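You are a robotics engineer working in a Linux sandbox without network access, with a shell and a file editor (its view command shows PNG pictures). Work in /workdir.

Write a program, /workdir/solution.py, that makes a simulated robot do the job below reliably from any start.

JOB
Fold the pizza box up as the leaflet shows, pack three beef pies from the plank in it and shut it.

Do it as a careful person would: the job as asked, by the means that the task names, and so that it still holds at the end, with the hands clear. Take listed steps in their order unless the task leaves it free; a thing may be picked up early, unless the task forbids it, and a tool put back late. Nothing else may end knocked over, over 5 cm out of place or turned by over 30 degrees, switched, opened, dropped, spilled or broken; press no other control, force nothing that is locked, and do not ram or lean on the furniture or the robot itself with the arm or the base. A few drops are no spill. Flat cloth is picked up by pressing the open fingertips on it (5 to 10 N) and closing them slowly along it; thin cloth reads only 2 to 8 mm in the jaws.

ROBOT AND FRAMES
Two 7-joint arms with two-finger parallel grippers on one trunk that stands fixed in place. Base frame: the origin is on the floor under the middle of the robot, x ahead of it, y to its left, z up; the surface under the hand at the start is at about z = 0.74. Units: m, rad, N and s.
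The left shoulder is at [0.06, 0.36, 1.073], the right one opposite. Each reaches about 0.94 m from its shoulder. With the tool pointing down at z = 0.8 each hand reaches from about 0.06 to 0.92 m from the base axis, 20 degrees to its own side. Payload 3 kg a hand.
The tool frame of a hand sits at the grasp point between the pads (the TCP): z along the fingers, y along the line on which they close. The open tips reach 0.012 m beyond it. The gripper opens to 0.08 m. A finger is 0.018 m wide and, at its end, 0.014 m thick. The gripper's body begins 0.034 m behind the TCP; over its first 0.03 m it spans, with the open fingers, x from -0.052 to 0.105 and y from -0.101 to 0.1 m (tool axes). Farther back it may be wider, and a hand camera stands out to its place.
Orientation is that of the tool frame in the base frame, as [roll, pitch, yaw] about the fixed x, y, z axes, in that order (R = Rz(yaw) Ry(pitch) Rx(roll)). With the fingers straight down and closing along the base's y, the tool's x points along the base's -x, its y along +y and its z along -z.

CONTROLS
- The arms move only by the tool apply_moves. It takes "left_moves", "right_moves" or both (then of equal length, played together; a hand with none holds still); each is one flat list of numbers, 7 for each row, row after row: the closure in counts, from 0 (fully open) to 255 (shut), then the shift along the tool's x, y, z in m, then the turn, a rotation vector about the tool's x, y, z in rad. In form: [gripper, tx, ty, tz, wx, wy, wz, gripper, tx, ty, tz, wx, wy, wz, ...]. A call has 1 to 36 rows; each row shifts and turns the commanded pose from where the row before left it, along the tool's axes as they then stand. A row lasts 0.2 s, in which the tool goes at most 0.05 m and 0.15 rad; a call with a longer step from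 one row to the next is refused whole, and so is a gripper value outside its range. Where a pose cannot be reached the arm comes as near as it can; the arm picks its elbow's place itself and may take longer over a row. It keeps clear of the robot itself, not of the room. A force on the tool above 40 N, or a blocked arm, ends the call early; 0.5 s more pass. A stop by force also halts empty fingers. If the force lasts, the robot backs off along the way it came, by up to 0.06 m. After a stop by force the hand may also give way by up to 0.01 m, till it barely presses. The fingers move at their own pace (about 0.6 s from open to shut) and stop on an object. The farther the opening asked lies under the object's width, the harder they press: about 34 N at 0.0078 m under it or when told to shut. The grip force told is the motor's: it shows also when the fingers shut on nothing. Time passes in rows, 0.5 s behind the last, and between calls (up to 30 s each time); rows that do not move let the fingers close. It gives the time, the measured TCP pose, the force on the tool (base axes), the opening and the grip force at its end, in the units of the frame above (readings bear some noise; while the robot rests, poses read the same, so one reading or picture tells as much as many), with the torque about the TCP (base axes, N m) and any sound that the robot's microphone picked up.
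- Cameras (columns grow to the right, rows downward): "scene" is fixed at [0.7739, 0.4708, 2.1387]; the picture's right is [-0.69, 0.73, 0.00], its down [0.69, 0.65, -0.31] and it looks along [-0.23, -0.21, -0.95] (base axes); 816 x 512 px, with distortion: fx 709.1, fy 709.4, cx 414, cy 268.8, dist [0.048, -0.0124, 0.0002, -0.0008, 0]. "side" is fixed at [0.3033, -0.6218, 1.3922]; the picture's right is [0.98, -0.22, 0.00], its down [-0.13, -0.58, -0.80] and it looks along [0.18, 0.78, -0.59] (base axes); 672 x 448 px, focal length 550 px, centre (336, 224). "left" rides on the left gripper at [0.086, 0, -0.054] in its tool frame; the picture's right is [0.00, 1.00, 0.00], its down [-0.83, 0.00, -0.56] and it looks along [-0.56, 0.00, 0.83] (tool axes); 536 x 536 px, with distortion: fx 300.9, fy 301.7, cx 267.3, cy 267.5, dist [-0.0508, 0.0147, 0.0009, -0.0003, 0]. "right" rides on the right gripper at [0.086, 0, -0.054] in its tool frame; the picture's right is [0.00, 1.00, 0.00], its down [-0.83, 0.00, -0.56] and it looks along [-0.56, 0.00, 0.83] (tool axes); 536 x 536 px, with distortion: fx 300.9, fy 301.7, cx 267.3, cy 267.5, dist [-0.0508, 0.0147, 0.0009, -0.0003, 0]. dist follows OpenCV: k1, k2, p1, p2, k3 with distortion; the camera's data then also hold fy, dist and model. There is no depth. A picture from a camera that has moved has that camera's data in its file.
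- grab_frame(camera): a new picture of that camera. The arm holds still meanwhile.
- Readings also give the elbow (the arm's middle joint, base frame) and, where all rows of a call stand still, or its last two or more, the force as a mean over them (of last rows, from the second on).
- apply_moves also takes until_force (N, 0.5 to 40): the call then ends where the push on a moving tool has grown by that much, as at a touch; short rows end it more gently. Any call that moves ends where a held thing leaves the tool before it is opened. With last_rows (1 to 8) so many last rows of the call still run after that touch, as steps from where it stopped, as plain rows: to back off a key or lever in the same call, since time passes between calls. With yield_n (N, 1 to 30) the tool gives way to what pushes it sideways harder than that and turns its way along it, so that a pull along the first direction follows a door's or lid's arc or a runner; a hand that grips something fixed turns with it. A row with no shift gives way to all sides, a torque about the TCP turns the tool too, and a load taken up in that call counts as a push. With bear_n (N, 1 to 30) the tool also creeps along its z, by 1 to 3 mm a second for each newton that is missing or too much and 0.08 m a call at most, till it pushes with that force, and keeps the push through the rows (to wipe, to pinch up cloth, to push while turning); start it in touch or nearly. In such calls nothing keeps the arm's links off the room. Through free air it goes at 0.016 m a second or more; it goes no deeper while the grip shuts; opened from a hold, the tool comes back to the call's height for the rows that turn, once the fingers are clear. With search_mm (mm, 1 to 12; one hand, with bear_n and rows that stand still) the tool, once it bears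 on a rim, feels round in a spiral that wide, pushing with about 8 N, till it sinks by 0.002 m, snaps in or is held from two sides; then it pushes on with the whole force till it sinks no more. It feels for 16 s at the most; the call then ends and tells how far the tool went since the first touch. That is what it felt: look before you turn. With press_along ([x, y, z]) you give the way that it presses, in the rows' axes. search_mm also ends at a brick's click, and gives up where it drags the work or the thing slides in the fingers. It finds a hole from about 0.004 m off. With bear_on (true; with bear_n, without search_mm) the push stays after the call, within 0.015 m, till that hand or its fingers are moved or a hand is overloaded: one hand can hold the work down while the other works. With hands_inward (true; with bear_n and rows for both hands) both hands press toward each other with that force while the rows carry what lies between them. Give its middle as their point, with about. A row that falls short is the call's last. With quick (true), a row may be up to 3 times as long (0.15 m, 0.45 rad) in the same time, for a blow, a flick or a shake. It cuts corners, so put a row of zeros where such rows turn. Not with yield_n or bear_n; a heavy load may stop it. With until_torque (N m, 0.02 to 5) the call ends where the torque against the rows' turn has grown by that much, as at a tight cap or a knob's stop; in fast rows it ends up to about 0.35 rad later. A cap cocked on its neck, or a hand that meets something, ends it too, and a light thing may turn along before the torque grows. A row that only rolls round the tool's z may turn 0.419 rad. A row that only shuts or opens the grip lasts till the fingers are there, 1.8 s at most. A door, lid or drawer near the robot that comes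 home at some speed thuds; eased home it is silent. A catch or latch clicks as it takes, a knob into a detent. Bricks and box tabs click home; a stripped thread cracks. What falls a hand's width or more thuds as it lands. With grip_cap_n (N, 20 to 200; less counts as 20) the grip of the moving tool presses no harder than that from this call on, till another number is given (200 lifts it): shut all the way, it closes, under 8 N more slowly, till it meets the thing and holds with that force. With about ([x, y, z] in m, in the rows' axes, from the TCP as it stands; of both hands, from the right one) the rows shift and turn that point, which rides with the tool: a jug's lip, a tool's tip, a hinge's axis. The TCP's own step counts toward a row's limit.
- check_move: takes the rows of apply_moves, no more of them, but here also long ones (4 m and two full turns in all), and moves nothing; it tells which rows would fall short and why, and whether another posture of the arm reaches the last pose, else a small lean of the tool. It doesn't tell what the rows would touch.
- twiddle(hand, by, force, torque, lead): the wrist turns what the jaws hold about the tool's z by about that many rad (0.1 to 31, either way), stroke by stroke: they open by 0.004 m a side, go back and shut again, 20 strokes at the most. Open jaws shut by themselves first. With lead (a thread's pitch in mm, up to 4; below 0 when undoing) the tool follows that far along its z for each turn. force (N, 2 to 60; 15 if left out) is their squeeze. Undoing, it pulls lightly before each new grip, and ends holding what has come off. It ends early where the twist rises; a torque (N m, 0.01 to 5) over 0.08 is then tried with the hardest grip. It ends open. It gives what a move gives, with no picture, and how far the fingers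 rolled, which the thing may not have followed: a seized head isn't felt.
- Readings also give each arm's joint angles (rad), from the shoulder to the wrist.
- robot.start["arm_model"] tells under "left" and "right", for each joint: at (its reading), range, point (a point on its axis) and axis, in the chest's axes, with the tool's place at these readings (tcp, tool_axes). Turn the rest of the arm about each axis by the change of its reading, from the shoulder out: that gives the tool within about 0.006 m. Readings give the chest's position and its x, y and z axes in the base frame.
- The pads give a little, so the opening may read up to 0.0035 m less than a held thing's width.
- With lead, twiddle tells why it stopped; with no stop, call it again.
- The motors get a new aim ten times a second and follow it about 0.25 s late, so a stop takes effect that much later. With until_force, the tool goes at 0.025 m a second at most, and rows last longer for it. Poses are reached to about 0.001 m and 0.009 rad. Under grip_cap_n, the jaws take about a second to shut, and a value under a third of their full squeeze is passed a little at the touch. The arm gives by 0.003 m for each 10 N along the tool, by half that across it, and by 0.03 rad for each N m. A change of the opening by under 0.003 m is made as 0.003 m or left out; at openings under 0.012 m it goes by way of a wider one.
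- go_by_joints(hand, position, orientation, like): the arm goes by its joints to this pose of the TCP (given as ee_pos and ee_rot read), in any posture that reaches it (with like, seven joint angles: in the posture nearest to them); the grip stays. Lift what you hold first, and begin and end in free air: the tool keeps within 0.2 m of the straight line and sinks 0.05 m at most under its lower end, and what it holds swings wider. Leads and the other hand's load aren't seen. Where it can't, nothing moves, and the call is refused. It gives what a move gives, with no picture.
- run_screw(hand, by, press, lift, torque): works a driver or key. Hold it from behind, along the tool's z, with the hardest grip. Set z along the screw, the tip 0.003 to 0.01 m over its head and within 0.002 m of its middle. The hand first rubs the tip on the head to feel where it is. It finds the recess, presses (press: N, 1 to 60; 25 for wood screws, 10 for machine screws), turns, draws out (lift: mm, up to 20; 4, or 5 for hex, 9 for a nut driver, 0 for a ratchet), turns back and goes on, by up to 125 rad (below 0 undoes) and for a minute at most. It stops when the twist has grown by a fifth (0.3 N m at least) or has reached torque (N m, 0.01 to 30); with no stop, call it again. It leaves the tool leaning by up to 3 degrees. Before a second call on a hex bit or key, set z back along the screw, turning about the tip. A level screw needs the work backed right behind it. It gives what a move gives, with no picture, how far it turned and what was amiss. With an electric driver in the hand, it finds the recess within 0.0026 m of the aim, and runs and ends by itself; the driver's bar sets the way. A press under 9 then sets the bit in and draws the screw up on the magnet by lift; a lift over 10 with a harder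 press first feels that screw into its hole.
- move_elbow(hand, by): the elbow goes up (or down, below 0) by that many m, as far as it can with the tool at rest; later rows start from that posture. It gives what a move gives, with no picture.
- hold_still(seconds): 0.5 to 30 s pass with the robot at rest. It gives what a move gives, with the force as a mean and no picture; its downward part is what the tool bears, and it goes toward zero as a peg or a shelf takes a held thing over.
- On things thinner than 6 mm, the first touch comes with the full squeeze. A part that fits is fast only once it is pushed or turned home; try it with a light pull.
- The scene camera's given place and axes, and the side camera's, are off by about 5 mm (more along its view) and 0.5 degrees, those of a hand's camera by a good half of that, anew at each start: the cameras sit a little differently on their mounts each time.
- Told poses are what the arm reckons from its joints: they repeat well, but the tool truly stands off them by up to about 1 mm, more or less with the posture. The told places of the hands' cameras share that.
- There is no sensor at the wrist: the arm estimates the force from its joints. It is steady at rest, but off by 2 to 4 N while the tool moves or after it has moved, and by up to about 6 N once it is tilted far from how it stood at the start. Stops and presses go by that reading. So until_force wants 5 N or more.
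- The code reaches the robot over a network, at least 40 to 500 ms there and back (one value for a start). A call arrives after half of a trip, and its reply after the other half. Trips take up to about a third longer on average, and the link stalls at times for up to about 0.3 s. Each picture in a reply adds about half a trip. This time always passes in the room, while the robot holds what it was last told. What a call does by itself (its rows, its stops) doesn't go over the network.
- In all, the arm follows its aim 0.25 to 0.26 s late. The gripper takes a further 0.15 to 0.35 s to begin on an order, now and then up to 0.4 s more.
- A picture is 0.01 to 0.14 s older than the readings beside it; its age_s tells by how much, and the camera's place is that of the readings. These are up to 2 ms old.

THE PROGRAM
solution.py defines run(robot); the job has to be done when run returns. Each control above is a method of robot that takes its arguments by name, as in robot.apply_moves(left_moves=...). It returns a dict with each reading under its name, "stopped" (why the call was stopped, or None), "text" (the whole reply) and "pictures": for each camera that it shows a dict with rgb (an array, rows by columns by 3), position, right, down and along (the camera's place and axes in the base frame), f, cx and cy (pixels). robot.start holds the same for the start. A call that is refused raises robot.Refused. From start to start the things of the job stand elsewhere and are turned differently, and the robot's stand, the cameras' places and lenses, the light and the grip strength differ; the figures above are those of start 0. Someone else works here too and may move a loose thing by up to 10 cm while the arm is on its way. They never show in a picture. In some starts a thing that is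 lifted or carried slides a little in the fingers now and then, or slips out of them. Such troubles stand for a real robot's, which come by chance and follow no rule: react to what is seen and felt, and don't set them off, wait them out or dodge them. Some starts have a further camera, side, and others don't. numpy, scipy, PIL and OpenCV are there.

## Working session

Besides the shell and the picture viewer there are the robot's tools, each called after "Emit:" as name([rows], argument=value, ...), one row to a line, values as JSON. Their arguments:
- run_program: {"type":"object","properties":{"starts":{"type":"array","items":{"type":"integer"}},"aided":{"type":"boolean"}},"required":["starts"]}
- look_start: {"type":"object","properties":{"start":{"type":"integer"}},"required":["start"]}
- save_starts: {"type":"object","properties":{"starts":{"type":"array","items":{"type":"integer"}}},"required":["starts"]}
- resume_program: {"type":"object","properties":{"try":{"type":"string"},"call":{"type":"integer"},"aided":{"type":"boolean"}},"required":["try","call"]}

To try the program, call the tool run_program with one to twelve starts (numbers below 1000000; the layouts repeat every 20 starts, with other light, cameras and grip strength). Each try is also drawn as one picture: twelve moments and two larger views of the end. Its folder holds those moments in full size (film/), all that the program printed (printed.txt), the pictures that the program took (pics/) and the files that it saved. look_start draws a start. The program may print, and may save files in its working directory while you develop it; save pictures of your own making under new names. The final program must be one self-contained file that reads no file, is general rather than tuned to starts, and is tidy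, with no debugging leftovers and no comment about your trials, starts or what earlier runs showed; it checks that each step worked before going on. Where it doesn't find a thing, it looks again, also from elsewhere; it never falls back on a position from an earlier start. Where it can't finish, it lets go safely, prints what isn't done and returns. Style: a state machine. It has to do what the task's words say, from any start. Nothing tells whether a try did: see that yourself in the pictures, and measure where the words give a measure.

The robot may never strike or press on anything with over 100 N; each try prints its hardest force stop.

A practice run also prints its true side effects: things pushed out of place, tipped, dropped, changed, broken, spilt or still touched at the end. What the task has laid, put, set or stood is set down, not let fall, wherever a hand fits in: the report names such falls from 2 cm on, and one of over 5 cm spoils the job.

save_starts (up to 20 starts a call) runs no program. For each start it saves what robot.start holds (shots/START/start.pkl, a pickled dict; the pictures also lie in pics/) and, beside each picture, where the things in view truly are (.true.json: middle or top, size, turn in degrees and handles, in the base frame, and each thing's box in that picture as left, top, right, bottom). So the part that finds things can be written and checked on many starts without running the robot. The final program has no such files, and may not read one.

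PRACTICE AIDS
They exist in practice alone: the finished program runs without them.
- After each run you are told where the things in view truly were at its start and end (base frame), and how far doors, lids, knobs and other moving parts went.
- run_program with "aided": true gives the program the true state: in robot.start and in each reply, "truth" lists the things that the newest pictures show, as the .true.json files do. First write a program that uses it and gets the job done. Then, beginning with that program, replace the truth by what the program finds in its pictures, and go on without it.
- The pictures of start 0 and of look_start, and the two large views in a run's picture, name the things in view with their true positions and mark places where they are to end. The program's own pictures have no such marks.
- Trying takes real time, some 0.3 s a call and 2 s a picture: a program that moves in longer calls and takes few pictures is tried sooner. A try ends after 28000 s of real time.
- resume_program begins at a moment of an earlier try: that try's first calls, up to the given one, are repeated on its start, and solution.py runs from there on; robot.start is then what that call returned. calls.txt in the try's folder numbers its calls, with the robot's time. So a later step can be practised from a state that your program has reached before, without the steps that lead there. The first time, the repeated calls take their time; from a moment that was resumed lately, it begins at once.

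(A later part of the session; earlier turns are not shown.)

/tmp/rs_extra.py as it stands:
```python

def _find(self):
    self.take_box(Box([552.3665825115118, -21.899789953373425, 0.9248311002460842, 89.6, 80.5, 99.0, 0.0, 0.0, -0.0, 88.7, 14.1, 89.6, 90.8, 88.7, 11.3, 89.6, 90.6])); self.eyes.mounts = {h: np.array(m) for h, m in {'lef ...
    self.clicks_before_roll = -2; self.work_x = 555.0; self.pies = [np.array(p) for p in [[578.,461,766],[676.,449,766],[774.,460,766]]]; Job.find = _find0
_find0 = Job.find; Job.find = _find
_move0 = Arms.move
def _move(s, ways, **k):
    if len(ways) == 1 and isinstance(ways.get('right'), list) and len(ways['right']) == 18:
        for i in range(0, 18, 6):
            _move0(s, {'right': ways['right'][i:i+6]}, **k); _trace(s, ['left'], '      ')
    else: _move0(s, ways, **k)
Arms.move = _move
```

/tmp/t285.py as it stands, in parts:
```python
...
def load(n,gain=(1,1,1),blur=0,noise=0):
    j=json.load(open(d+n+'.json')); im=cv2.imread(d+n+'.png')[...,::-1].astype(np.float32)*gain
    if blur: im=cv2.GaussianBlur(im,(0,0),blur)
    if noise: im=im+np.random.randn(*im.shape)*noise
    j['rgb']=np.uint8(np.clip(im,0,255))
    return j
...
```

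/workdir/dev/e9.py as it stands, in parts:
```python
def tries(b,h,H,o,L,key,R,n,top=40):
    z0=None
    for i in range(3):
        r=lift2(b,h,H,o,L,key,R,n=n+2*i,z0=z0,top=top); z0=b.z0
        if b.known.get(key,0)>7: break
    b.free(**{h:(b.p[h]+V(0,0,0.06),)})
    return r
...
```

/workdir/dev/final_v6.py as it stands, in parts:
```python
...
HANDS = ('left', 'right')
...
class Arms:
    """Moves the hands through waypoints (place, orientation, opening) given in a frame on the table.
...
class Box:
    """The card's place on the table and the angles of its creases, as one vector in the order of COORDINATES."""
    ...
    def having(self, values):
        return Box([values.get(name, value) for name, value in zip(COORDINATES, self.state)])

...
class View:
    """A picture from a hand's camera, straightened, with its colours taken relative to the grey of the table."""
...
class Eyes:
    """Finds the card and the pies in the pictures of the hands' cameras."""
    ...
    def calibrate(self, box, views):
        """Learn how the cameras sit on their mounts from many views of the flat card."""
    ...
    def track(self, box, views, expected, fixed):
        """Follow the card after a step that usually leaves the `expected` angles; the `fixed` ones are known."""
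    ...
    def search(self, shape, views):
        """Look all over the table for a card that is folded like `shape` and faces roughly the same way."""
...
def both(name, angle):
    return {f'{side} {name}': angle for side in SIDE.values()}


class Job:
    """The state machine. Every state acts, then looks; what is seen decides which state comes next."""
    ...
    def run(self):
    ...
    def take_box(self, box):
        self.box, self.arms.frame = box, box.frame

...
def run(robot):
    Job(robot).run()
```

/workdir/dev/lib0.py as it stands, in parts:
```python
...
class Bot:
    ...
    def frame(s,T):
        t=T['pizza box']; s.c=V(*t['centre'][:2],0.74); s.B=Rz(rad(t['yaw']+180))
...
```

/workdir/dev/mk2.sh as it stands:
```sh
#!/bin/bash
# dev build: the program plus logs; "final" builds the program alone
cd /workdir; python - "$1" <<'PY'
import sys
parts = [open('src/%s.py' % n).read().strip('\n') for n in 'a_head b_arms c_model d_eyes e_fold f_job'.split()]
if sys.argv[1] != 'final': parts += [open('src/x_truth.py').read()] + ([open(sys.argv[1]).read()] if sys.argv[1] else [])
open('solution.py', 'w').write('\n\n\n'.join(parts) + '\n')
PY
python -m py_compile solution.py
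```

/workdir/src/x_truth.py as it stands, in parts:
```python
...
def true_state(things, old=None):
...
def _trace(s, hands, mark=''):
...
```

View /workdir/runs/158_start289/film.png

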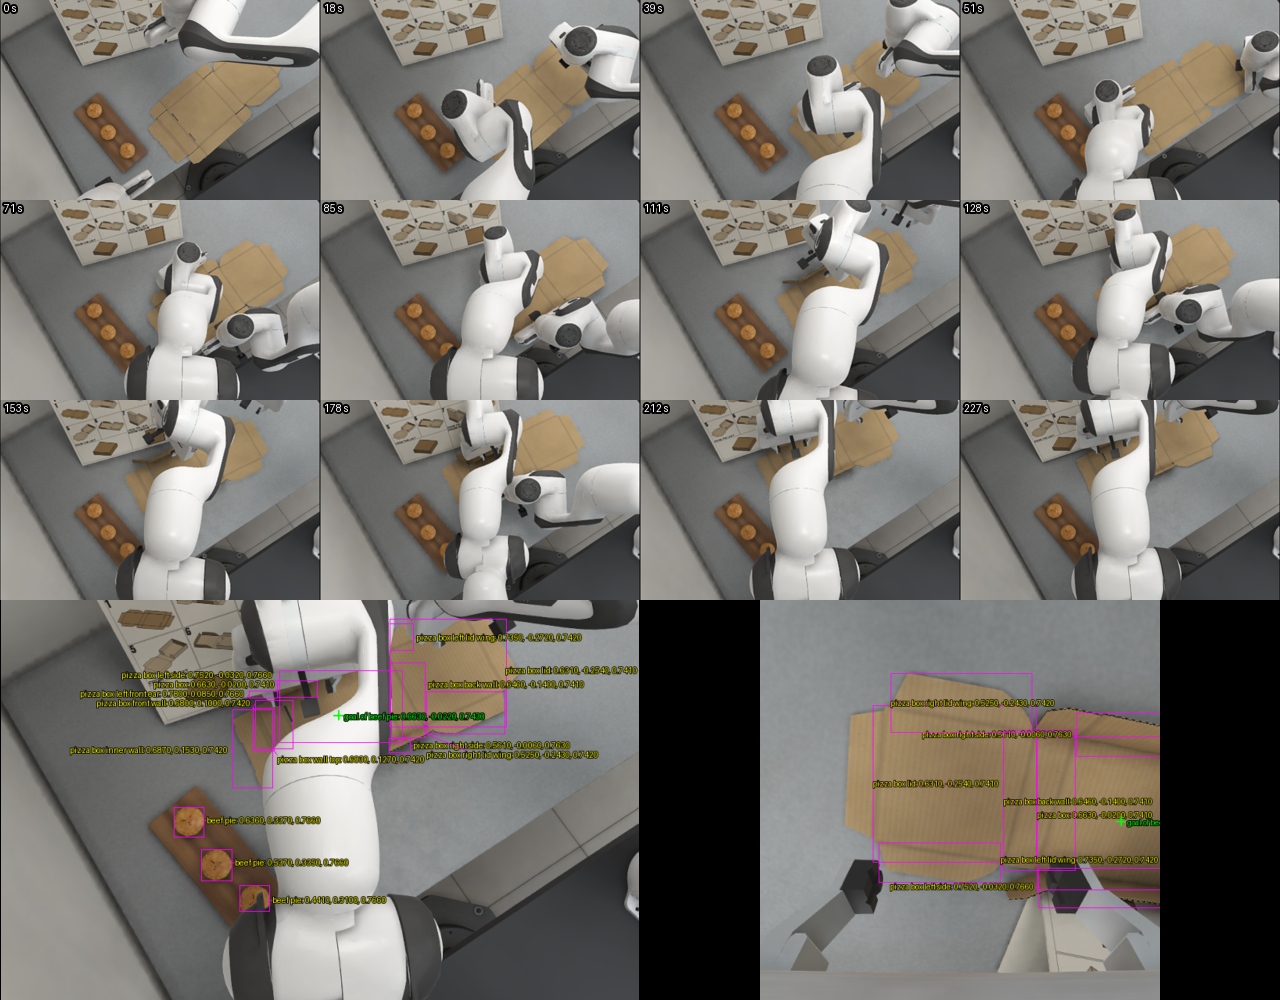

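```bash
cd /workdir; cat runs/158_start289/calls.txt | awk '{printf "%s %s %s | ", $1,$2,$4}'; echo; ls runs/158_start289/pics | grep png | tr '\n' ' '; echo; sed -n 1,190p src/e_fold.py
```

```text
1 2.7 apply_moves | 2 2.9 grab_frame | 3 3.2 grab_frame | 4 7.6 apply_moves | 5 7.8 grab_frame | 6 8.2 grab_frame | 7 11.6 apply_moves | 8 11.8 grab_frame | 9 12.1 grab_frame | 10 17.6 apply_moves | 11 17.8 grab_frame | 12 18.1 grab_frame | 13 24.1 apply_moves | 14 24.3 grab_frame | 15 24.6 grab_frame | 16 28.2 apply_moves | 17 28.4 grab_frame | 18 28.8 grab_frame | 19 31.2 go_by_joints | 20 34.7 apply_moves | 21 34.9 grab_frame | 22 35.2 grab_frame | 23 38.7 apply_moves | 24 38.9 grab_frame | 25 39.2 grab_frame | 26 43.3 apply_moves | 27 45.0 apply_moves | 28 46.5 apply_moves | 29 47.6 apply_moves | 30 49.7 apply_moves | 31 50.6 apply_moves | 32 52.3 apply_moves | 33 56.9 apply_moves | 34 57.1 grab_frame | 35 57.4 grab_frame | 36 60.9 apply_moves | 37 61.1 grab_frame | 38 61.4 grab_frame | 39 65.1 apply_moves | 40 67.0 apply_moves | 41 69.1 apply_moves | 42 71.2 apply_moves | 43 75.0 apply_moves | 44 75.9 apply_moves | 45 78.0 apply_moves | 46 81.5 apply_moves | 47 85.3 apply_moves | 48 93.0 hold_still | 49 95.1 apply_moves | 50 97.5 apply_moves | 51 101.0 apply_moves | 52 101.2 grab_frame | 53 101.5 grab_frame | 54 105.2 apply_moves | 55 105.4 grab_frame | 56 105.8 grab_frame | 57 110.6 apply_moves | 58 110.8 grab_frame | 59 111.1 grab_frame | 60 114.5 apply_moves | 61 114.7 grab_frame | 62 115.1 grab_frame | 63 119.0 apply_moves | 64 120.3 apply_moves | 65 122.6 apply_moves | 66 124.2 apply_moves | 67 127.9 apply_moves | 68 135.6 hold_still | 69 137.7 apply_moves | 70 140.0 apply_moves | 71 143.6 apply_moves | 72 143.8 grab_frame | 73 144.1 grab_frame | 74 147.6 apply_moves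 | 75 147.8 grab_frame | 76 148.1 grab_frame | 77 153.1 apply_moves | 78 153.3 grab_frame | 79 153.6 grab_frame | 80 157.1 apply_moves | 81 157.3 grab_frame | 82 157.6 grab_frame | 83 161.6 apply_moves | 84 163.3 apply_moves | 85 165.6 apply_moves | 86 168.1 apply_moves | 87 170.0 apply_moves | 88 177.7 hold_still | 89 178.8 apply_moves | 90 181.9 apply_moves | 91 185.4 apply_moves | 92 185.7 grab_frame | 93 186.0 grab_frame | 94 189.4 apply_moves | 95 189.6 grab_frame | 96 189.9 grab_frame | 97 195.8 apply_moves | 98 196.0 grab_frame | 99 196.3 grab_frame | 100 199.7 apply_moves | 101 199.9 grab_frame | 102 200.3 grab_frame | 103 203.9 apply_moves | 104 205.0 apply_moves | 105 208.5 apply_moves | 106 208.7 grab_frame | 107 209.0 grab_frame | 108 212.4 apply_moves | 109 212.6 grab_frame | 110 213.0 grab_frame | 111 217.0 apply_moves | 112 218.1 apply_moves | 113 222.3 apply_moves | 114 222.6 grab_frame | 115 222.9 grab_frame | 116 226.3 apply_moves | 117 226.5 grab_frame | 118 226.8 grab_frame | 
000_left.png 000_right.png 000_scene.png 000_side.png 002_left.png 003_right.png 006_left.png 007_right.png 009_left.png 010_right.png 013_left.png 014_right.png 017_left.png 018_right.png 020_left.png 021_right.png 025_left.png 026_right.png 029_left.png 030_right.png 042_left.png 043_right.png 045_left.png 046_right.png 066_left.png 067_right.png 069_left.png 070_right.png 073_left.png 074_right.png 076_left.png 077_right.png 091_left.png 092_right.png 094_left.png 095_right.png 098_left.png 099_right.png 101_left.png 102_right.png 114_left.png 115_right.png 118_left.png 119_right.png 121_left.png 122_right.png 125_left.png 126_right.png 130_left.png 131_right.png 134_left.png 135_right.png 139_left.png 140_right.png 143_left.png 144_right.png 
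class Crease:
    """A crease that lies on the table, with a flap of the given depth beyond it."""

    def __init__(self, hinge, outward, depth):
        self.hinge, self.outward, self.depth = vec(*hinge, 0), vec(*outward, 0), depth

    def tool(self, yaw, lean_out=0):
        return tool(yaw, lean_out * self.outward[:2])

    def finger(self, out, height, axes):
        """The waypoint that puts the fingers' lower edge, on the side that faces the crease, at this spot."""
        edge = vec(-FINGER_HALF * np.sign((axes.T @ self.outward)[0]), 0, TIP)
        return self.hinge + out * self.outward + height * UP - axes @ edge, axes

    def push_spot(self, angle, lead, below_rim=11):
        """Where that edge pushes the flap when it stands at `angle`; `lead` is how far it aims into the card."""
        s, c, half = sin(angle), cos(angle), CARD / 2
        if angle < 90:
            drop = np.interp(angle, (20, 60), (8, below_rim))
            return self.depth * c + half * s - lead, max(2.0, half + self.depth * s - half * c - drop)
        reach = self.depth - below_rim
        return reach * c + (half - lead) * s, half + reach * s - (half - lead) * c


def lid_point(back, lid, along, off=0.0):
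    """The point `along` the lid from its hinge and `off` its middle plane, inward, at these two crease angles."""
    def way(angle):
        return vec(0, -cos(angle), sin(angle))
    return vec(0, -WALL_HINGE, CARD / 2) + WALL_HEIGHT * way(back) + along * way(back + lid) + off * way(back + lid + 90)


def inner_wall_point(front, top, inner, along):
    """(v, z) of a point on the inner wall's outer face."""
    def way(angle):
        return vec(cos(angle), sin(angle))
    heading = front + top + inner
    return (vec(WALL_HINGE, CARD / 2) + WALL_HEIGHT * way(front) + TOP_WIDTH * way(front + top)
            + along * way(heading) + CARD / 2 * way(heading - 90))


class Folder:
    """The hand movements that fold the card. Creases spring back by about half, so most are bent too far."""

    SKIM = 0.8      # height of a fingertip that is to catch the edge of flat card

    def __init__(self, arms):
        self.arms = arms

    def slide(self, goal):
        """Cage two opposite corners of the flat card between the fingertips and slide it to `goal`."""
        arms, here = self.arms, self.arms.frame
        side, yaw = (1, 53) if here.heading > -12 else (-1, 127)
        corner = Crease((-70.5 * side, -FLAP_HINGE - FLAP_DEPTH), (-0.6 * side, -0.8), 0)

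        def cage(clear, height, frame=here):
            poses = {'left': (vec(side * (97.5 + 0.7 * clear), 166.5 + 0.7 * clear, TIP + height), tool(0), 0),
                     'right': corner.finger(clear - 13, height, corner.tool(yaw, -14)) + (36,)}
            return {hand: (here.from_base(frame.to_base(place)), here.axes.T @ frame.axes @ axes, opening)
                    for hand, (place, axes, opening) in poses.items()}

        def through(*poses):
            return {hand: [pose[hand] for pose in poses] for hand in HANDS}

        arms.fly(through(cage(10, 100), cage(10, 9), cage(10, 4), cage(10, 4)))
        arms.move(through(cage(10, 0.5), cage(10, 0.5)), step=1)
        if max(arms.give(hand)[2] for hand in HANDS) > 1.8:
            raise Trouble('a finger came down on the card')
        arms.move(through(cage(10, 1.6), cage(4, 1.6), cage(0, 1.6)))
        travel = max(np.linalg.norm(cage(0, 0, goal)[hand][0] - cage(0, 0)[hand][0]) for hand in HANDS)
        try:
            for share in np.r_[np.arange(12, travel, 36) / travel, 1]:
                arms.trust_heights()
                frame = Frame(*(here.origin + share * (goal.origin - here.origin))[:2],
                              here.heading + share * (goal.heading - here.heading))
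                arms.move(cage(0, 1.6, frame), step=6)
        finally:
            free = {hand: arms.aimed(hand)[0] + cage(10, 0.5, frame)[hand][0] - cage(0, 0, frame)[hand][0] for hand in HANDS}
            arms.fly({hand: [(place,), (place,), (place + 8 * UP,), (place + 50 * UP,)] for hand, place in free.items()})
        arms.frame = goal

    def buckle(self, creases, squeeze, top):
        """Squeeze the flat card between both hands and lift its edges, so that both flaps start to fold."""
        arms = self.arms
        depth = next(iter(creases.values())).depth

        def finger(hand, out, height):      # leaning in puts the working edge lowest; later it would only crowd the wrists
            return creases[hand].finger(out, height, creases[hand].tool(0, np.interp(height, (6, 20), (-3, 0))))

        def through(spots):
            return {hand: [finger(hand, out, height + level[hand]) for out, height in spots(hand)] for hand in creases}

        def up_when_pushed(hand):
            return creases[hand].outward[0]

        level = arms.feel_table({hand: finger(hand, depth + 5, 0) + (40,) for hand in creases})
        arms.move(through(lambda hand: [(depth + 5, self.SKIM + 0.4)] * 2 + [
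            (depth - inward, self.SKIM + rise - up_when_pushed(hand) * offset)
            for inward, rise, offset in ((-1, 0, 0), (1, 0, 0), (3, 0.2, 0.5), (4, 1.5, 1), (5, 3, 1))]))
        give = {hand: arms.give(hand) for hand in creases}
        out = {hand: give[hand] @ crease.outward for hand, crease in creases.items()}
        mean_out = np.mean(list(out.values()))
        if not 2.5 < mean_out < 9.5:
            raise Trouble('the fingers did not meet both edges of the card')

        def arc(hand):
            for angle, share in ((5, .75), (7, .9), (10, 1), (10, 1), (13, 1), (13, 1), (17, 1), (21, .95),
                                 (21, .95), (26, .85), (33, .75), (top, .65)):
                scale = share * squeeze / mean_out
                radius = depth - 5 + out[hand] * (1 - scale)
                yield radius * cos(angle), self.SKIM + radius * sin(angle) - scale * give[hand][2]
            yield from ((depth * cos(top), depth * sin(top)), (depth * cos(25) + 3, depth * sin(25)), (depth + 8, 12))

        arms.move(through(arc))

    def lift_edge(self, hand, crease, yaw, top, bite=6.0):
        """Start a fold with one hand: press the finger against the card's edge and lift it by friction."""
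        arms, depth, axes = self.arms, crease.depth, crease.tool(yaw, -4)

        def through(spots):
            return {hand: [crease.finger(out, height + level[hand], axes) for out, height in spots]}

        level = arms.feel_table({hand: crease.finger(depth + 5, 0, axes) + (20,)})
        arms.move(through([(depth + 5, self.SKIM + 0.4)] * 2 + [
            (depth - inward, self.SKIM + rise) for inward, rise in ((-1, 0), (1, 0), (3, 0), (bite - 1, .5), (bite, 2.5))]))
        radius = depth - bite
        arms.move(through([(radius * cos(a), self.SKIM + radius * sin(a)) for a in np.linspace(7, top, 9)]
                          + [(depth * cos(top), depth * sin(top)),
                             (depth * cos(top - 15) + 3, depth * sin(top - 15)), (depth + 7, 13)]))

    def pinch_up(self, crease):
        """Start a fold to one side: one finger bears on the card, the other closes on its edge and is tipped up."""
        arms, sag = self.arms, 2.0      # by which the load on one finger turns the hand back

        def span(angle, width, squeeze=5, clear=1, height=-10):
            edge = crease.depth * sin(angle) + 1
            tilt = np.degrees(np.arcsin((edge - CARD) / (width + FINGER_THICK)))
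            out = crease.depth * cos(angle) + angle / 12 + clear        # the flap lags a little
            middle = vec(out, edge + height) - width / 2 * vec(cos(tilt), sin(tilt))
            place = crease.hinge + middle[0] * crease.outward + middle[1] * UP - crease.tool(90, -tilt) @ (0, 0, TIP)
            return place, crease.tool(90, -tilt - sag), width - squeeze

        arms.fly({'left': (vec(0, crease.hinge[1] + 260, 170), tool(-45)), 'right': span(0, 80, 0, 5, 120)})
        arms.fly({'right': [span(0, 80, 0, 5, height) for height in (10, 4)]})
        arms.move({'right': [span(0, 80, 0, 5)] * 2}, step=2.5)
        if abs(arms.give('right')[2] - 9.5) > 3:
            raise Trouble('the fingertips did not come down astride the crease')
        sag = np.degrees((arms.aimed('right')[1] - arms.frame.axes.T @ arms.measured('right')[1])[:, 2] @ crease.outward)
        arms.move({'right': [span(0, 76, 0)] * 2 + [span(0, 75)] * 4
                   + [span(angle, 75 - 3 * (angle // 10)) for angle in range(2, 59, 2)]})
        arms.move({'right': [span(angle, 60, 5, clear, height) for angle, clear, height in (
            (58, 1, -4), (58, 1, -1), (54, 2, 1), (46, 4, 2), (38, 6, 3), (30, 8, 4))]})
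        arms.grip('right', 80)
        arms.rise('right')

    @staticmethod
    def bend_way(crease, start, top, lead, axes_at):
        angles = np.linspace(start, top, int((top - start) / 8) + 2)
        return [crease.finger(*crease.push_spot(a, np.interp(a, (start, start + 14), (min(1, lead), lead))), axes_at(a))
                for a in angles]

    @staticmethod
    def release_way(crease, top, axes_at):
        rest = 0.6 * top - 4
        angles = np.arange(top, rest - 25, -15)
        way = [crease.finger(*crease.push_spot(a, -3), axes_at(a)) for a in angles]
        return way + [(way[-1][0] + 6 * crease.outward,)]

    def fold_sides(self, angle):
        """Bend both side walls far over, the hands backing each other.

        An upright wall gives no backing and the card would slide off, so the walls pass upright one after the other.
        """
        arms, sign = self.arms, {'left': 1, 'right': -1}
        creases = {hand: Crease((s * SIDE_HINGE, 0), (s, 0), SIDE_DEPTH) for hand, s in sign.items()}
        stands = {hand: angle[SIDE[s] + ' side'] for hand, s in sign.items()}
        leans = {'left': ((52, 125), (0, 25)), 'right': ((25, 125), (0, 16))}

        def axes(hand, slope):      # leaning out keeps the wrists apart
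            return creases[hand].tool(0, np.interp(slope, *leans[hand]))

        def way(hand, slopes):
            leads = np.interp(slopes - stands[hand], (0, 14), (1, 3))
            return [creases[hand].finger(*creases[hand].push_spot(a, lead), axes(hand, a)) for a, lead in zip(slopes, leads)]

        self.line_up(sign, 0)
        if min(stands.values()) < FLAT:
            self.buckle(creases, 11.7, 40)
            stands = dict.fromkeys(HANDS, 14)
        standing = {hand: stand > 40 for hand, stand in stands.items()}
        midway = {hand: stand + 15 if any(standing.values()) else 52 for hand, stand in stands.items()}
```

```bash
cd /workdir; sed -n 190,250p src/e_fold.py; cat src/x_truth.py; cat /tmp/mk271.py; cat /tmp/e5.py; cat dev/rs.py | head -40
```

```text
        midway = {hand: stand + 15 if any(standing.values()) else 52 for hand, stand in stands.items()}
        tops = dict(zip(sorted(HANDS[::-1], key=standing.get, reverse=True), (131, 140)))
        arms.fly({hand: crease.finger(SIDE_DEPTH + 7, crease.push_spot(stands[hand], 0)[1], tool(0)) + (40,)
                  for hand, crease in creases.items()})
        arms.move({hand: way(hand, np.linspace(stands[hand], midway[hand], 7)) for hand in HANDS})
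        if not any(standing.values()) and arms.give('left')[0] - arms.give('right')[0] < 1.5:
            raise Trouble('a wall has not come up')
        for hand, top in tops.items():
            arms.move({hand: way(hand, np.arange(top, midway[hand], -6)[::-1])})
        arms.wait(7)
        arms.fly({hand: self.release_way(creases[hand], top, partial(axes, hand)) for hand, top in tops.items()})
        self.fall_out()

    def line_up(self, sign, v, height=120):
        """Bring one hand behind the other, each over its side of the card."""
        self.arms.fly({hand: [(vec(side * out, v + shift * (1 if hand == 'left' else -1), z), tool(0))
                              for out, shift, z in ((90, 130, height + 40), (140, 70, height + 20), (150, 20, height))]
                       for hand, side in sign.items()})

    def in_line(self):
        left, right = (self.arms.aimed(hand)[0] for hand in HANDS)
        return abs(left[1] - right[1]) < 160 < abs(left[0] - right[0])

    def fall_out(self, height=110):
        """Draw the hands back from the card, lift them and bring them side by side again."""
        places = {hand: self.arms.aimed(hand)[0] for hand in HANDS}
        ways = {}
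        for hand, (u, v, z) in places.items():
            u = 152 * np.sign(2 * u - sum(place[0] for place in places.values()))
            aside, top = (1 if hand == 'left' else -1), max(height, z + 15)
            ways[hand] = [(vec(u, v, z + 15), tool(0)), (vec(u, v, top),), (vec(u * 0.92, v + 70 * aside, top + 20),),
                          (vec(u * 0.5, min(v + 130 * aside, 150), top + 30),)]
        self.arms.fly(ways)
        self.arms.lift_elbows()

    def fold_ears(self, end, sides):
        """Sweep the ears at one end inward, far over, while the other hand holds the card down at the other end.

        The finger rises with the ear, which hangs on a leaning wall; held low, the ear would snag on the floor.
        """
        arms, top = self.arms, 160
        hand, holder = ('left', 'right') if end > 0 else ('right', 'left')
        arms.fly({hand: (vec(0, end * 190, 140), tool(0), 0), holder: (vec(0, -end * 175, 140), tool(end * 90), 80)})
        arms.press(holder, 0, -end * 175, tool(end * 90), 80, 24)
        for side in sides:
            axes = tool(0, (6 * side, 0))
            hinge = vec(side * 93, end * EAR_HINGE, 16) - axes @ (0, 0, TIP)

            def spot(angle, clear=0):
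                along = vec(-side * sin(angle), end * cos(angle), 0)
                normal = vec(side * cos(angle), end * sin(angle), 0)
                radius = np.interp(angle, (0, 20, 45, 70, 90, 115, 150), (56, 58, 54, 48, 46, 46, 44))
                beside = CARD / 2 + 9 * abs(normal[0]) + 16 * abs(normal[1]) + clear
                return hinge + radius * along + beside * normal + 8 * sin(angle) * UP

            arms.fly({hand: [(vec(*spot(0, 16)[:2], 90), axes), (spot(0, 16),)]})
            arms.move({hand: [(spot(a),) for a in np.linspace(0, top, 16)]})
            arms.wait(4)
            arms.fly({hand: [(spot(a),) for a in np.linspace(top, 70, 6)] + [(vec(*spot(70)[:2], 90),)]})
        arms.fly({hand: (vec(0, end * 190, 120), tool(0))})
        arms.rise(holder)
# ---------------- development only: perception from the truth, logs and data
import pickle
np.set_printoptions(precision=1, suppress=True, linewidth=200)
_LOG = open('log.txt', 'w')
def log(*a): print(*a, file=_LOG, flush=True)
NAMES = {'left side':'far side','right side':'near side','left front ear':'far front ear','right front ear':'near front ear','left back ear':'far back ear','right back ear':'near back ear','front wall':'front','wall top':'top','inner wall':'inner','back wall':'back','lid':'lid','left lid wing':'far wing','right lid wing':'near wing','lid flap':'flap'}
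SHORT = {'far side':'fS','near side':'nS','far front ear':'fFe','near front ear':'nFe','far back ear':'fBe','near back ear':'nBe','far wing':'fW','near wing':'nW'}
def show(angle, prev=None): return ' '.join('%s=%.0f'%(SHORT.get(k,k),v) for k,v in angle.items() if abs(v-(prev or {}).get(k,0))>1.5)
class TBox:
    def __init__(s, frame, angle): s.frame, s.angle = frame, dict(angle)
_ANG = {}
def true_state(things, old=None):
    T = {t['name'].replace('pizza box ',''): t for t in things}
    angle = dict(old.angle) if old else {k: 0.0 for k in NAMES.values()}
    angle.update(_ANG); angle.update({NAMES[k]: t['now'] for k, t in T.items() if k in NAMES})
    _ANG.update(angle)
    if 'pizza box' not in T: return TBox(old.frame if old else None, angle)
    t = T['pizza box']; th = (t['yaw']+360) % 360-180; A = [(0,0)]; P = [t['centre'][:2]]
    ref = {'left side':(91.5,0),'right side':(-91.5,0),'back wall':(0,-96.5),'front wall':(0,96.5)}
    if abs(angle['back']) < 1:
        ref['lid'] = (0,-144.8)
        if abs(angle['lid']) < 1: ref.update({'left lid wing':(87.1,-236.3),'right lid wing':(-87.1,-236.3),'lid flap':(0,-328)})
    for k, q in ref.items():
        if k in T: A.append(q); P.append(T[k]['pivot'][:2])
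    A = np.array(A,float); P = np.array(P)*1000
    if len(A) > 3:
        a = A-A.mean(0); p = P-P.mean(0); th = np.degrees(np.arctan2((a[:,0]*p[:,1]-a[:,1]*p[:,0]).sum(), (a*p).sum()))
    return TBox(Frame(*(P.mean(0)-turn((0,0,th))[:2,:2]@A.mean(0)), th), angle)
def true_pies(things):
    out = []
    for t in things:
        if t['name'] == 'beef pie' and all(np.linalg.norm(vec(*t['centre'])*1000-p) > 10 for p in out): out.append(vec(*t['centre'])*1000)
    return out
DATA = []; _NOW = [0]
_Eyes = Eyes; _STEP = ['']
class Eyes(_Eyes):
    n = 0; state = None
    def picture(s, hand):
        r = s.robot.grab_frame(camera=hand); p = r['pictures'][hand]; v = View(hand, p, s.mounts[hand])
        v.raw = dict({k: x for k, x in p.items() if k != 'rgb'}, truth=r.get('truth', []), name=hand, n=s.n); s.n += 1
        return v
    def note(s, tag, views, box, **more):
        things = [t for v in views for t in v.raw['truth']]; old = getattr(s, 'seen', None); line = '%-13s t=%.0f '%(tag, _NOW[0])
        line += 'box %.0f %.0f %.1f '%tuple(box.state[:3])+show(box.angle, old and old.angle) if box else 'NOT SEEN'
        d = dict(tag=tag, views=[v.raw for v in views], seen=box and box.state, mounts={h: m.copy() for h, m in s.mounts.items()}, **more)
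        if things:
            st = s.state = true_state(things, s.state)
            if st.frame: d.update(pose=(*st.frame.origin[:2], st.frame.heading), angle=dict(st.angle), pies=true_pies(things))
            if box and st.frame:
                e = box.state[:3]-d['pose']; bad = ['%s=%.0f'%(SHORT.get(k,k), a) for k, a in st.angle.items() if abs(a-box.angle[k]) > (2 if k == 'lid' else 9 if 'ear' in k else 5.5)]
                if bad or np.abs(e*(1,1,3)).max() > 2.2: line += ' !TRUE %s '%e+' '.join(bad)
        s.seen = box or old; DATA.append(d); pickle.dump(DATA, open('data.pkl', 'wb')); log(line)
    def track(s, box, views, usual, fixed):
        new = _Eyes.track(s, box, views, usual, fixed); s.note(_STEP[0], views, new, before=box.state, usual=usual, fixed=fixed); return new
    def calibrate(s, box, views):
        new = _Eyes.calibrate(s, box, views); s.note('calib', views, new); return new
    def search(s, shape, views):
        new = _Eyes.search(s, shape, views)
        if new is None or _NOW[0] > 15: s.note('search', views, new, before=shape.state)
        return new
    def pies(s, views, known):
        out = _Eyes.pies(views, known); T = true_pies([t for v in views for t in v.raw['truth']])
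        if _STEP[0] in ('pack', 'find_pies'): print('   pies', *[p.round(0) for p in out], 'true', *T, file=_TRACE)
        return out
_untwist0 = Arms.untwist
def _untwist(s, hand):
    t, q = s.reply['time'], s.reply[hand+'_joint angles'][2]; _untwist0(s, hand)
    if s.reply['time'] > t: print('   untwist', hand, '%.1f -> %.1f in %.1f s'%(q, s.reply[hand+'_joint angles'][2], s.reply['time']-t), s.reply['stopped'], file=_TRACE)
Arms.untwist = _untwist
_swing0 = Arms.swing
def _swing(s, hand, *a):
    _swing0(s, hand, *a); _trace(s, [hand], 'swing ')
Arms.swing = _swing
_attempt = Job.attempt
def _att(s, state, action):
    _STEP[0] = state; return _attempt(s, state, action)
Job.attempt = _att
def _swivel(s, h):
    d = s.measured(h)[0][:2]-SHOULDER[h]; e = 1000*vec(*s.reply[h+'_elbow'][:2])-SHOULDER[h]
    return (d[0]*e[1]-d[1]*e[0])/np.linalg.norm(d)
_TRACE = open('trace.txt', 'w'); _take0 = Arms._take; _play0 = Arms._play
def _trace(s, hands, mark=''):
    import sys
    _NOW[0] = s.reply['time']; f = sys._getframe(1); names = []
    while f: names.append(f.f_code.co_name); f = f.f_back
    who = '/'.join([n for n in names if n not in ('_trace','_play','move','fly','run','<module>','_run_code','_run_module_code','run_path','_run_module_as_main','<genexpr>')][:2])
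    ang = {NAMES[k]: t['now'] for t in s.reply.get('truth', []) for k in [t['name'].replace('pizza box ','')] if k in NAMES}
    _ANG.update(ang); prev = getattr(s, '_ang', {}); ch = show(ang, prev); s._ang = {**prev, **{k: v for k, v in ang.items() if abs(v-prev.get(k,0)) > 1.5}}
    line = '%s%.0f %s '%(mark, s.reply['time'], who)+' '.join('%s%s e%s F%s w%.1f g%.0f'%(h[0], s.place(h).round(0), s.give(h), (s.frame.axes.T@vec(*s.reply[h+'_contact_force'])).round(0), s.width(h), s.grip_force(h)) for h in hands)+' elb %.0f %.0f y%.0f q3 %.1f %.1f '%(_swivel(s,'left'), _swivel(s,'right'), 1000*s.reply['left_elbow'][1], s.reply['left_joint angles'][2], s.reply['right_joint angles'][2])+ch
    line = line.replace('. ',' ').replace('.]',']').replace('[ ','[').replace('[ ','[').replace('  ',' ').replace('  ',' ')
    print(line, file=_TRACE, flush=True); return line
def _play(s, chains):
    try: _play0(s, chains)
    except Trouble:
        log(_trace(s, chains, 'STOP ')); log('   ', (s.reply['stopped'] or '')[:110], *_extra(s)); raise
    _trace(s, chains)
    if _extra(s): log('  NOTE t=%.0f'%s.reply['time'], *_extra(s))
def _extra(s): return [l[:200] for l in s.reply['text'].split('\n') if l.strip() and not l.startswith(('left_','right_','time','chest','stop','hardest')) and 'joints allow' not in l]
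Arms._play = _play
_let_go0 = Job.let_go
def _let_go(s):
    import sys
    log('  TROUBLE', str(sys.exc_info()[1])[:80]); _let_go0(s); s._troubles = getattr(s, '_troubles', 0)+1
    if s._troubles >= MAX_TROUBLES: raise SystemExit
Job.let_go = _let_go
MAX_TROUBLES = 5
_run0 = run
def run(robot):
    try: _run0(robot)
    except SystemExit: pass
import pickle,sys,subprocess
out,mounts=pickle.load(open('/tmp/t7.pkl','rb'))
src = '''
def _find(self):
    self.take_box(Box(%r)); self.eyes.mounts = {h: np.array(m) for h, m in %r.items()}; self.calibrated = True
    self.clicks_before_roll = -2; self.work_x = 555.0; self.pies = [np.array(p) for p in [[578.,461,766],[676.,449,766],[774.,460,766]]]; Job.find = _find0
_find0 = Job.find; Job.find = _find
''' % ([float(x) for x in out[int(sys.argv[1])]], {h: [float(x) for x in m] for h, m in mounts.items()})
open('/tmp/rs_extra.py','w').write(src+open(sys.argv[2]).read()); subprocess.run(['/workdir/dev/mk2.sh','/tmp/rs_extra.py'])
_ns = Job.next_state
def _next(s):
    st = _ns(s)
    if st == 'flap' or s.tries['wings'] >= 1: raise SystemExit
    return st
Job.next_state = _next
_move0 = Arms.move
def _move(s, ways, **k):
    if len(ways) == 1 and isinstance(ways.get('right'), list) and len(ways['right']) == 18:
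        for i in range(0, 18, 3):
            _move0(s, {'right': ways['right'][i:i+3]}, **k); _trace(s, ['left'], '      ')
    else: _move0(s, ways, **k)
Arms.move = _move
"""rs.py RUN TAG[:k] [extra.py] : builds solution.py so that it resumes after the k-th look with that tag; prints the call"""
import sys, pickle, re, subprocess, numpy as np
run = '/workdir/runs/'+sys.argv[1]; tag, _, k = sys.argv[2].partition(':')
D = pickle.load(open(run+'/data.pkl','rb')); idx = [i for i, d in enumerate(D) if d['tag'] == tag][int(k or -1)]; d = D[idx]
grabs = [l for l in open(run+'/calls.txt') if 'grab_frame' in l]; lines = open(run+'/calls.txt').read().splitlines()
call = int(re.match(r'\s*(\d+)', grabs[d['views'][-1]['n']]).group(1))
while 'grab_frame' in [l for l in lines if re.match(r'\s*%d\b'%call, l)][0]: call -= 1
pies = [list(p) for p in D[0]['pies']] if D[0].get('pies') else []
if tag in ('pack', 'shut', 'press') and d.get('pies'): pies = [list(p) for p in d['pies']]
locked = d['angle']['front'] > 85 and d['angle']['inner'] > 90
src = '''
def _find(self):
    self.take_box(Box(%r)); self.eyes.mounts = {h: np.array(m) for h, m in %r.items()}; self.calibrated = True
    self.clicks_before_roll = %r; self.work_x = %r; self.pies = [np.array(p) for p in %r]; Job.find = _find0
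_find0 = Job.find; Job.find = _find
''' % ([float(x) for x in d['seen']], {h: [float(x) for x in m] for h, m in d['mounts'].items()}, -2 if locked else None, float(d['seen'][0]), [[float(x) for x in p] for p in pies])
open('/tmp/rs_extra.py','w').write(src + (open(sys.argv[3]).read() if len(sys.argv) > 3 else ''))
subprocess.run(['/workdir/dev/mk2.sh','/tmp/rs_extra.py']); print('call', call, np.round(d['seen']))
```

```bash
cd /workdir; cat src/b_arms.py; grep -n "def drag_tray" -A32 src/e_fold.py
```

```text
class Arms:
    """Moves the hands through waypoints (place, orientation, opening) given in a frame on the table.

    A waypoint may leave out its last entries or hold None: these stay as they are.
    """

    def __init__(self, robot):
        self.robot = robot
        self.reply = robot.start
        self.frame = Frame()
        self.clicks = 0
        self.aim = {hand: self.measured(hand) for hand in HANDS}
        self.opening = {hand: min(80.0, self.width(hand)) for hand in HANDS}
        self.trail = {hand: [] for hand in HANDS}       # the poses passed since the hand was last in free air

    def measured(self, hand):
        return (1000 * vec(*self.reply[hand + '_ee_pos']),
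                Rotation.from_euler('xyz', self.reply[hand + '_ee_rot']).as_matrix())

    def place(self, hand):
        return self.frame.from_base(self.measured(hand)[0])

    def aimed(self, hand):
        place, axes = self.aim[hand]
        return self.frame.from_base(place), self.frame.axes.T @ axes

    def yaw(self, hand):
        axes = self.aimed(hand)[1]
        return np.degrees(np.arctan2(-axes[0, 1], axes[1, 1]))

    def give(self, hand):
        """How far the hand is pushed off its aim."""
        return self.place(hand) - self.aimed(hand)[0]

    def force(self, hand):
        return np.linalg.norm(self.reply[hand + '_contact_force'])

    def width(self, hand):
        return 1000 * self.reply[hand + '_grip_width']

    def grip_force(self, hand):
        return self.reply[hand + '_gripper_force']

    def _take(self, reply):
        self.reply = reply
        heard = [line for line in reply['text'].splitlines() if 'heard' in line]
        self.clicks += sum(line.count('click') for line in heard)

    def _filled(self, hand, way):
        (place, axes), opening, full = self.aim[hand], self.opening[hand], []
        for point in [way] if isinstance(way, tuple) else way:
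            p, r, w = point + (None,) * (3 - len(point))
            place = place if p is None else self.frame.to_base(p)
            axes = axes if r is None else self.frame.axes @ r
            opening = opening if w is None else w
            full.append((place, axes, opening))
        return full

    def move(self, ways, step=40.0, swing=7.5):
        """Play the hands' ways together, in rows of at most `step` mm and `swing` degrees."""
        ways = {hand: self._filled(hand, way) for hand, way in ways.items()}
        poses = {hand: [self.aim[hand] + (self.opening[hand],)] for hand in ways}
        for index in range(max(map(len, ways.values()))):
            legs = {}
            for hand, way in ways.items():
                (p0, r0, _), (p1, r1, opening) = poses[hand][-1], way[min(index, len(way) - 1)]
                legs[hand] = p0, r0, p1 - p0, Rotation.from_matrix(r0.T @ r1).as_rotvec(degrees=True), opening
            size = max(max(np.linalg.norm(leg[2]) / step, np.linalg.norm(leg[3]) / swing) for leg in legs.values())
            count = max(1, int(np.ceil(size - 1e-6)))
            for hand, (p0, r0, shift, spin, opening) in legs.items():
                poses[hand] += [(p0 + shift * k / count, r0 @ turn(spin * k / count), opening)
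                                for k in range(1, count + 1)]
        for first in range(0, len(next(iter(poses.values()))) - 1, 36):
            self._play({hand: chain[first:first + 37] for hand, chain in poses.items()})

    def _play(self, chains):
        rows = {}
        for hand, chain in chains.items():
            rows[hand + '_moves'] = [
                float(value) for (p0, r0, _), (p1, r1, opening) in zip(chain, chain[1:])
                for value in (round(255 * (1 - opening / 80)), *(r0.T @ (p1 - p0) / 1000),
                              *Rotation.from_matrix(r0.T @ r1).as_rotvec())]
        self._take(self.robot.apply_moves(**rows))
        why = self.reply['stopped'] or ('out of reach' if 'out of reach' in self.reply['text'] else None)
        for hand, chain in chains.items():
            self.aim[hand] = self.measured(hand) if why else chain[-1][:2]
            reached = np.argmin([np.linalg.norm(pose[0] - self.aim[hand][0]) for pose in chain]) if why else len(chain) - 1
            self.opening[hand] = chain[reached][2]
            self.trail[hand] += chain[:reached]
        if why and 'left the tool' not in why:
            raise Trouble(why) if self.reply['stopped'] else OutOfReach(why)
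        if why and len(chain) > 2:      # a light touch sets this stop off too; the eyes tell what is held
            row = min(max(2, int(re.search(r'row (\d+)', why + ' row 2').group(1))), len(chain) - 1)
            self.move({hand: self._waypoints(chain[row:]) for hand, chain in chains.items()})

    def _waypoints(self, poses):
        return [(self.frame.from_base(place), self.frame.axes.T @ axes, opening) for place, axes, opening in poses]

    def fly(self, ways, **pace):
        """Move through free air, and reckon on from where the hands arrive."""
        try:
            self.move(ways, **pace)
        finally:
            for hand in ways:
                self.trail[hand] = []
        for hand in ways:
            place, axes = self.measured(hand)
            astray = Rotation.from_matrix(axes.T @ self.aim[hand][1]).magnitude() > 0.015
            self.aim[hand] = place, axes if astray else self.aim[hand][1]

    def trust_heights(self):
        for hand, (place, axes) in self.aim.items():
            self.aim[hand] = vec(*place[:2], self.measured(hand)[0][2]), axes

    def back_out(self, distance=15):
        """Retrace the last bit of the hands' ways, to take the load off."""
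        ways = {}
        for hand, trail in self.trail.items():
            far = [i for i, pose in enumerate(trail) if np.linalg.norm(pose[0] - self.aim[hand][0]) > distance]
            way = trail[far[-1] if far else 0:][::-1]
            if way:
                ways[hand] = self._waypoints(way)
        if ways:
            self.fly(ways)

    def grip(self, hand, opening):
        self.move({hand: [(None, None, opening)] * 4})

    def wait(self, seconds):
        self._take(self.robot.hold_still(seconds=seconds))

    def reach(self, hand):
        return self.measured(hand)[0][:2] - SHOULDER[hand]

    def elbow_aside(self, hand):
        reach = self.reach(hand)
        elbow = 1000 * vec(*self.reply[hand + '_elbow'][:2]) - SHOULDER[hand]
        return abs(reach[0] * elbow[1] - reach[1] * elbow[0]) / np.linalg.norm(reach)

    def lift_elbows(self, limit=40):
        """Bring back elbows that have swung aside, where they could meet the room."""
        for hand in HANDS:
            if self.elbow_aside(hand) > limit:
                self._take(self.robot.move_elbow(hand=hand, by=0.3))
                self.aim[hand] = self.measured(hand)

    def swing(self, hand, place, axes):
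        """Go by the joints to a pose in free air, if the arm can, and arrive with the elbow in the arm's plane.

        Close to the shoulder the elbow has to give way to one side; it is sent inward, away from the room.
        """
        place, axes = self.frame.to_base(place), self.frame.axes @ axes
        mirror, reach = (-1 if hand == 'left' else 1), place[:2] - SHOULDER[hand]
        bearing, yaw = np.arctan2(reach[1], reach[0]), np.arctan2(-axes[0, 1], axes[1, 1])
        twist = float(np.linalg.norm(reach) < 335)
        try:
            self._take(self.robot.go_by_joints(
                hand=hand, position=list(place / 1000), orientation=list(Rotation.from_matrix(axes).as_euler('xyz')),
                like=[mirror * bearing - twist, -twist / 2, twist, 2.3, 0, 0.9, mirror * (bearing - yaw)]))
        except self.robot.Refused:
            return
        self.aim[hand] = self.measured(hand)
        if self.reply['stopped']:
            raise Trouble(self.reply['stopped'])

    def untwist(self, hand):
        """High in free air, take out of the arm the twist that builds up as it moves and would swing the elbow."""
        if abs(self.reply[hand + '_joint angles'][2]) > 0.3 and self.place(hand)[2] > 180:
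            self.swing(hand, *self.aimed(hand))

    def press(self, hand, u, v, axes, opening, force, hover=110):
        """Set the fingertips on flat card and bear on it with about `force` N; a stretched arm gives more."""
        corners = [(x, y, TIP) for x in (-FINGER_HALF, FINGER_HALF)
                   for y in (-opening / 2 - FINGER_THICK, opening / 2 + FINGER_THICK)]
        touch = CARD - min((axes @ corner)[2] for corner in corners)
        self.fly({hand: [(vec(u, v, hover), axes, opening), (vec(u, v, touch + 8),), (vec(u, v, touch + 3),)]})
        self.move({hand: (vec(u, v, touch - 6),)}, step=2.5)
        if abs(self.give(hand)[2] - 6) > 3.5:
            raise Trouble('the fingertips did not come down on flat card')
        stiffness = np.interp(np.linalg.norm(self.reach(hand)), (400, 760), (2.8, 1.65))
        self.move({hand: (vec(u, v, self.place(hand)[2] - force / stiffness),)}, step=2.5)

    def feel_table(self, poses):
        """Touch the table at waypoints that are reckoned to lie on it; tells how much higher each hand finds it."""
        self.fly({hand: [(place + height * UP, *rest) for height in (70, 8, 3, 3)] for hand, (place, *rest) in poses.items()})
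        self.move({hand: [(pose[0] - 2.5 * UP,)] * 2 for hand, pose in poses.items()}, step=1)
        level = {hand: self.give(hand)[2] - 2.5 for hand in poses}
        if max(level.values()) > 1.8:
            raise Trouble('a finger did not come down on the bare table')
        return {hand: height if height > -1.6 else 0.0 for hand, height in level.items()}     # else beyond its edge

    def rise(self, hand, height=110):
        place, _ = self.aimed(hand)
        self.fly({hand: [(place + 6 * UP,), (place + 14 * UP,), (vec(*place[:2], max(height, place[2] + 14)),)]})


357:    def drag_tray(self, goal):
358-        """Take the tray by its double wall and slide it to `goal`."""
359-        arms = self.arms
360-        arms.fly({'left': [(vec(0, EAR_HINGE, 120), tool(0), 34), (vec(0, EAR_HINGE, 70),)]})
361-        arms.move({'left': (vec(0, EAR_HINGE, 36),)}, step=8)
362-        arms.grip('left', 4)
363-        if not 6 < arms.width('left') < 13:
364-            raise Trouble('the front wall is not between the fingers')
365-        arms.frame = goal
366-        try:
367-            arms.move({'left': (vec(0, EAR_HINGE, 36), tool(0))}, step=8, swing=1.5)
368-        finally:
369-            arms.grip('left', 34)
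370-        arms.rise('left', 120)
371-
372-    def hold_lid(self):
373-        self.arms.fly({'left': (vec(0, -120, 150), tool(-90), 80), 'right': (vec(0, -380, 140), tool(90), 20)})
374-        self.arms.press('left', 0, -180, tool(-90, (0, 6)), 80, 22)
375-
376-    def start_wings(self):
377-        sign, v = {'left': -1, 'right': 1}, -245
378-        self.line_up(sign, v)
379-        self.buckle({hand: Crease((s * WING_HINGE, v), (s, 0), WING_DEPTH) for hand, s in sign.items()}, 13.7, 45)
380-        self.fall_out()
381-
382-    def fold_wings(self, stands):
383-        """Fold the wings just upright: their spring against the side walls is what keeps the lid shut.
384-
385-        One finger's pad pushes, while the other finger stays clear over the lid. The wing's edge clings to the pad,
386-        so the pad rises with it.
387-        """
388-        arms, top = self.arms, 94
389-        self.hold_lid()
```

```bash
cd /workdir; cat > /tmp/t289.py <<'PY'
import sys, json, glob, numpy as np, cv2, pickle, importlib.util
spec=importlib.util.spec_from_file_location('S','/workdir/dev/final_v6.py'); S=importlib.util.module_from_spec(spec); spec.loader.exec_module(S)
d='runs/158_start289/pics/'
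names=sorted(f.split('/')[-1][:-4] for f in glob.glob(d+'*.png') if not f.split('/')[-1].startswith('000'))
E=S.Eyes(None)
def V(n):
    j=json.load(open(d+n+'.json')); j['rgb']=cv2.imread(d+n+'.png')[...,::-1]; h=n.split('_')[1]
    return S.View(h,j,E.mounts[h])
v=[V(n) for n in names[:8]]
b=E.search(S.Box(np.zeros(len(S.COORDINATES))),v[:2]); b=E.calibrate(b,v); print(b.state[:3]); out=[]
def tr(b,k,usual={}):
    b=E.track(b,[V(n) for n in names[k:k+4]],usual,{}); print(names[k],b.state[:3].round(1),{k:a for k,a in b.angle.items() if a}); out.append(b.state); return b
b=tr(b,8); b=tr(b,12)
b=tr(b.having({'x':435,'y':-20,'heading':0}),16)
for k in (20,28,36):
    b=tr(b,k,S.both('side',78)); b=tr(b,k+4,S.both('side',78))
pickle.dump((out,E.mounts),open('/tmp/t289.pkl','wb'))
PY
python /tmp/t289.py
cat > /tmp/mk289.py <<'PY'
import pickle,sys,subprocess
out,mounts=pickle.load(open('/tmp/t289.pkl','rb'))
src = '''
def _find(self):
    self.take_box(Box(%r)); self.eyes.mounts = {h: np.array(m) for h, m in %r.items()}; self.calibrated = True
    self.work_x = 435.0; self.pies = [np.array(p) for p in [[537.,335,766],[636.,337,766],[441.,310,766]]]; Job.find = _find0
_find0 = Job.find; Job.find = _find
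''' % ([float(x) for x in out[int(sys.argv[1])]], {h: [float(x) for x in m] for h, m in mounts.items()})
open('/tmp/rs_extra.py','w').write(src+open(sys.argv[2]).read()); subprocess.run(['/workdir/dev/mk2.sh','/tmp/rs_extra.py'])
PY
cat > /tmp/e7.py <<'PY'
_ns = Job.next_state
def _next(s):
    st = _ns(s)
    if s.tries['sides'] >= 1: raise SystemExit
    return st
Job.next_state = _next
_move0 = Arms.move
def _move(s, ways, **k):
    import sys
    if sys._getframe(1).f_code.co_name == 'fold_sides':
        n = len(next(iter(ways.values())))
        for i in range(0, n, 3):
            _move0(s, {h: w[i:i+3] for h, w in ways.items()}, **k)
            if len(ways) == 1: _trace(s, [h for h in HANDS if h not in ways], '      ')
            st = true_state(s.reply.get('truth', []))
            if st.frame: print('        card', st.frame.origin[:2], round(st.frame.heading,1), file=_TRACE)
    else: _move0(s, ways, **k)
Arms.move = _move
PY
python /tmp/mk289.py 2 /tmp/e7.py
```

```text
[416.2789815   -5.19674086   7.79461508]
017_left [416.3  -5.1   7.8] {'front': np.float64(-0.9), 'top': np.float64(0.2), 'inner': np.float64(0.4), 'lid': np.float64(0.1), 'flap': np.float64(0.9), 'far side': np.float64(-0.7), 'far wing': np.float64(1.2), 'far front ear': np.float64(-1.2), 'far back ear': np.float64(-1.2), 'near wing': np.float64(0.8), 'near front ear': np.float64(0.3), 'near back ear': np.float64(-0.9)}
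025_left [416.3  -4.8   7.8] {'top': np.float64(-0.9), 'inner': np.float64(-0.2), 'lid': np.float64(0.1), 'flap': np.float64(1.1), 'far side': np.float64(-0.5), 'far wing': np.float64(1.5), 'far front ear': np.float64(-1.3), 'far back ear': np.float64(-1.2), 'near wing': np.float64(0.9), 'near front ear': np.float64(0.4), 'near back ear': np.float64(-1.2)}
042_left [ 4.35e+02 -1.88e+01 -2.00e-01] {'flap': np.float64(1.5), 'far side': np.float64(-0.8), 'far wing': np.float64(1.7), 'far front ear': np.float64(-0.5), 'far back ear': np.float64(-1.3), 'near wing': np.float64(1.2), 'near front ear': np.float64(-0.2), 'near back ear': np.float64(-1.1)}
066_left [508.5 -17.3  -2. ] {'front': np.float64(0.4), 'flap': np.float64(1.5), 'far side': np.float64(92.9), 'far wing': np.float64(3.4), 'far front ear': np.float64(-0.7), 'far back ear': np.float64(-0.7), 'near side': np.float64(37.6), 'near wing': np.float64(1.6), 'near front ear': np.float64(0.3)}
073_left [508.9 -16.9  -2. ] {'front': np.float64(0.1), 'flap': np.float64(1.1), 'far side': np.float64(93.0), 'far wing': np.float64(3.9), 'far front ear': np.float64(3.0), 'far back ear': np.float64(3.2), 'near side': np.float64(38.4)}
091_left [591.  -17.1  -6.7] {'front': np.float64(0.3), 'flap': np.float64(1.4), 'far side': np.float64(92.3), 'far wing': np.float64(3.4), 'far front ear': np.float64(2.9), 'far back ear': np.float64(4.4), 'near side': np.float64(62.2), 'near front ear': np.float64(0.2)}
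098_left [591.5 -16.7  -6.7] {'front': np.float64(-0.3), 'flap': np.float64(1.2), 'far side': np.float64(92.9), 'far wing': np.float64(3.5), 'far front ear': np.float64(5.5), 'far back ear': np.float64(7.7), 'near side': np.float64(62.3)}
114_left [663.5 -20.8  -8.1] {'front': np.float64(0.1), 'inner': np.float64(0.7), 'flap': np.float64(1.4), 'far side': np.float64(70.0), 'far wing': np.float64(3.6), 'far front ear': np.float64(4.9), 'far back ear': np.float64(7.4), 'near side': np.float64(62.1)}
121_left [663.9 -20.8  -8.1] {'front': np.float64(-1.2), 'inner': np.float64(1.8), 'flap': np.float64(0.9), 'far side': np.float64(94.9), 'far wing': np.float64(2.9), 'far front ear': np.float64(5.0), 'far back ear': np.float64(7.6), 'near side': np.float64(62.2)}
```

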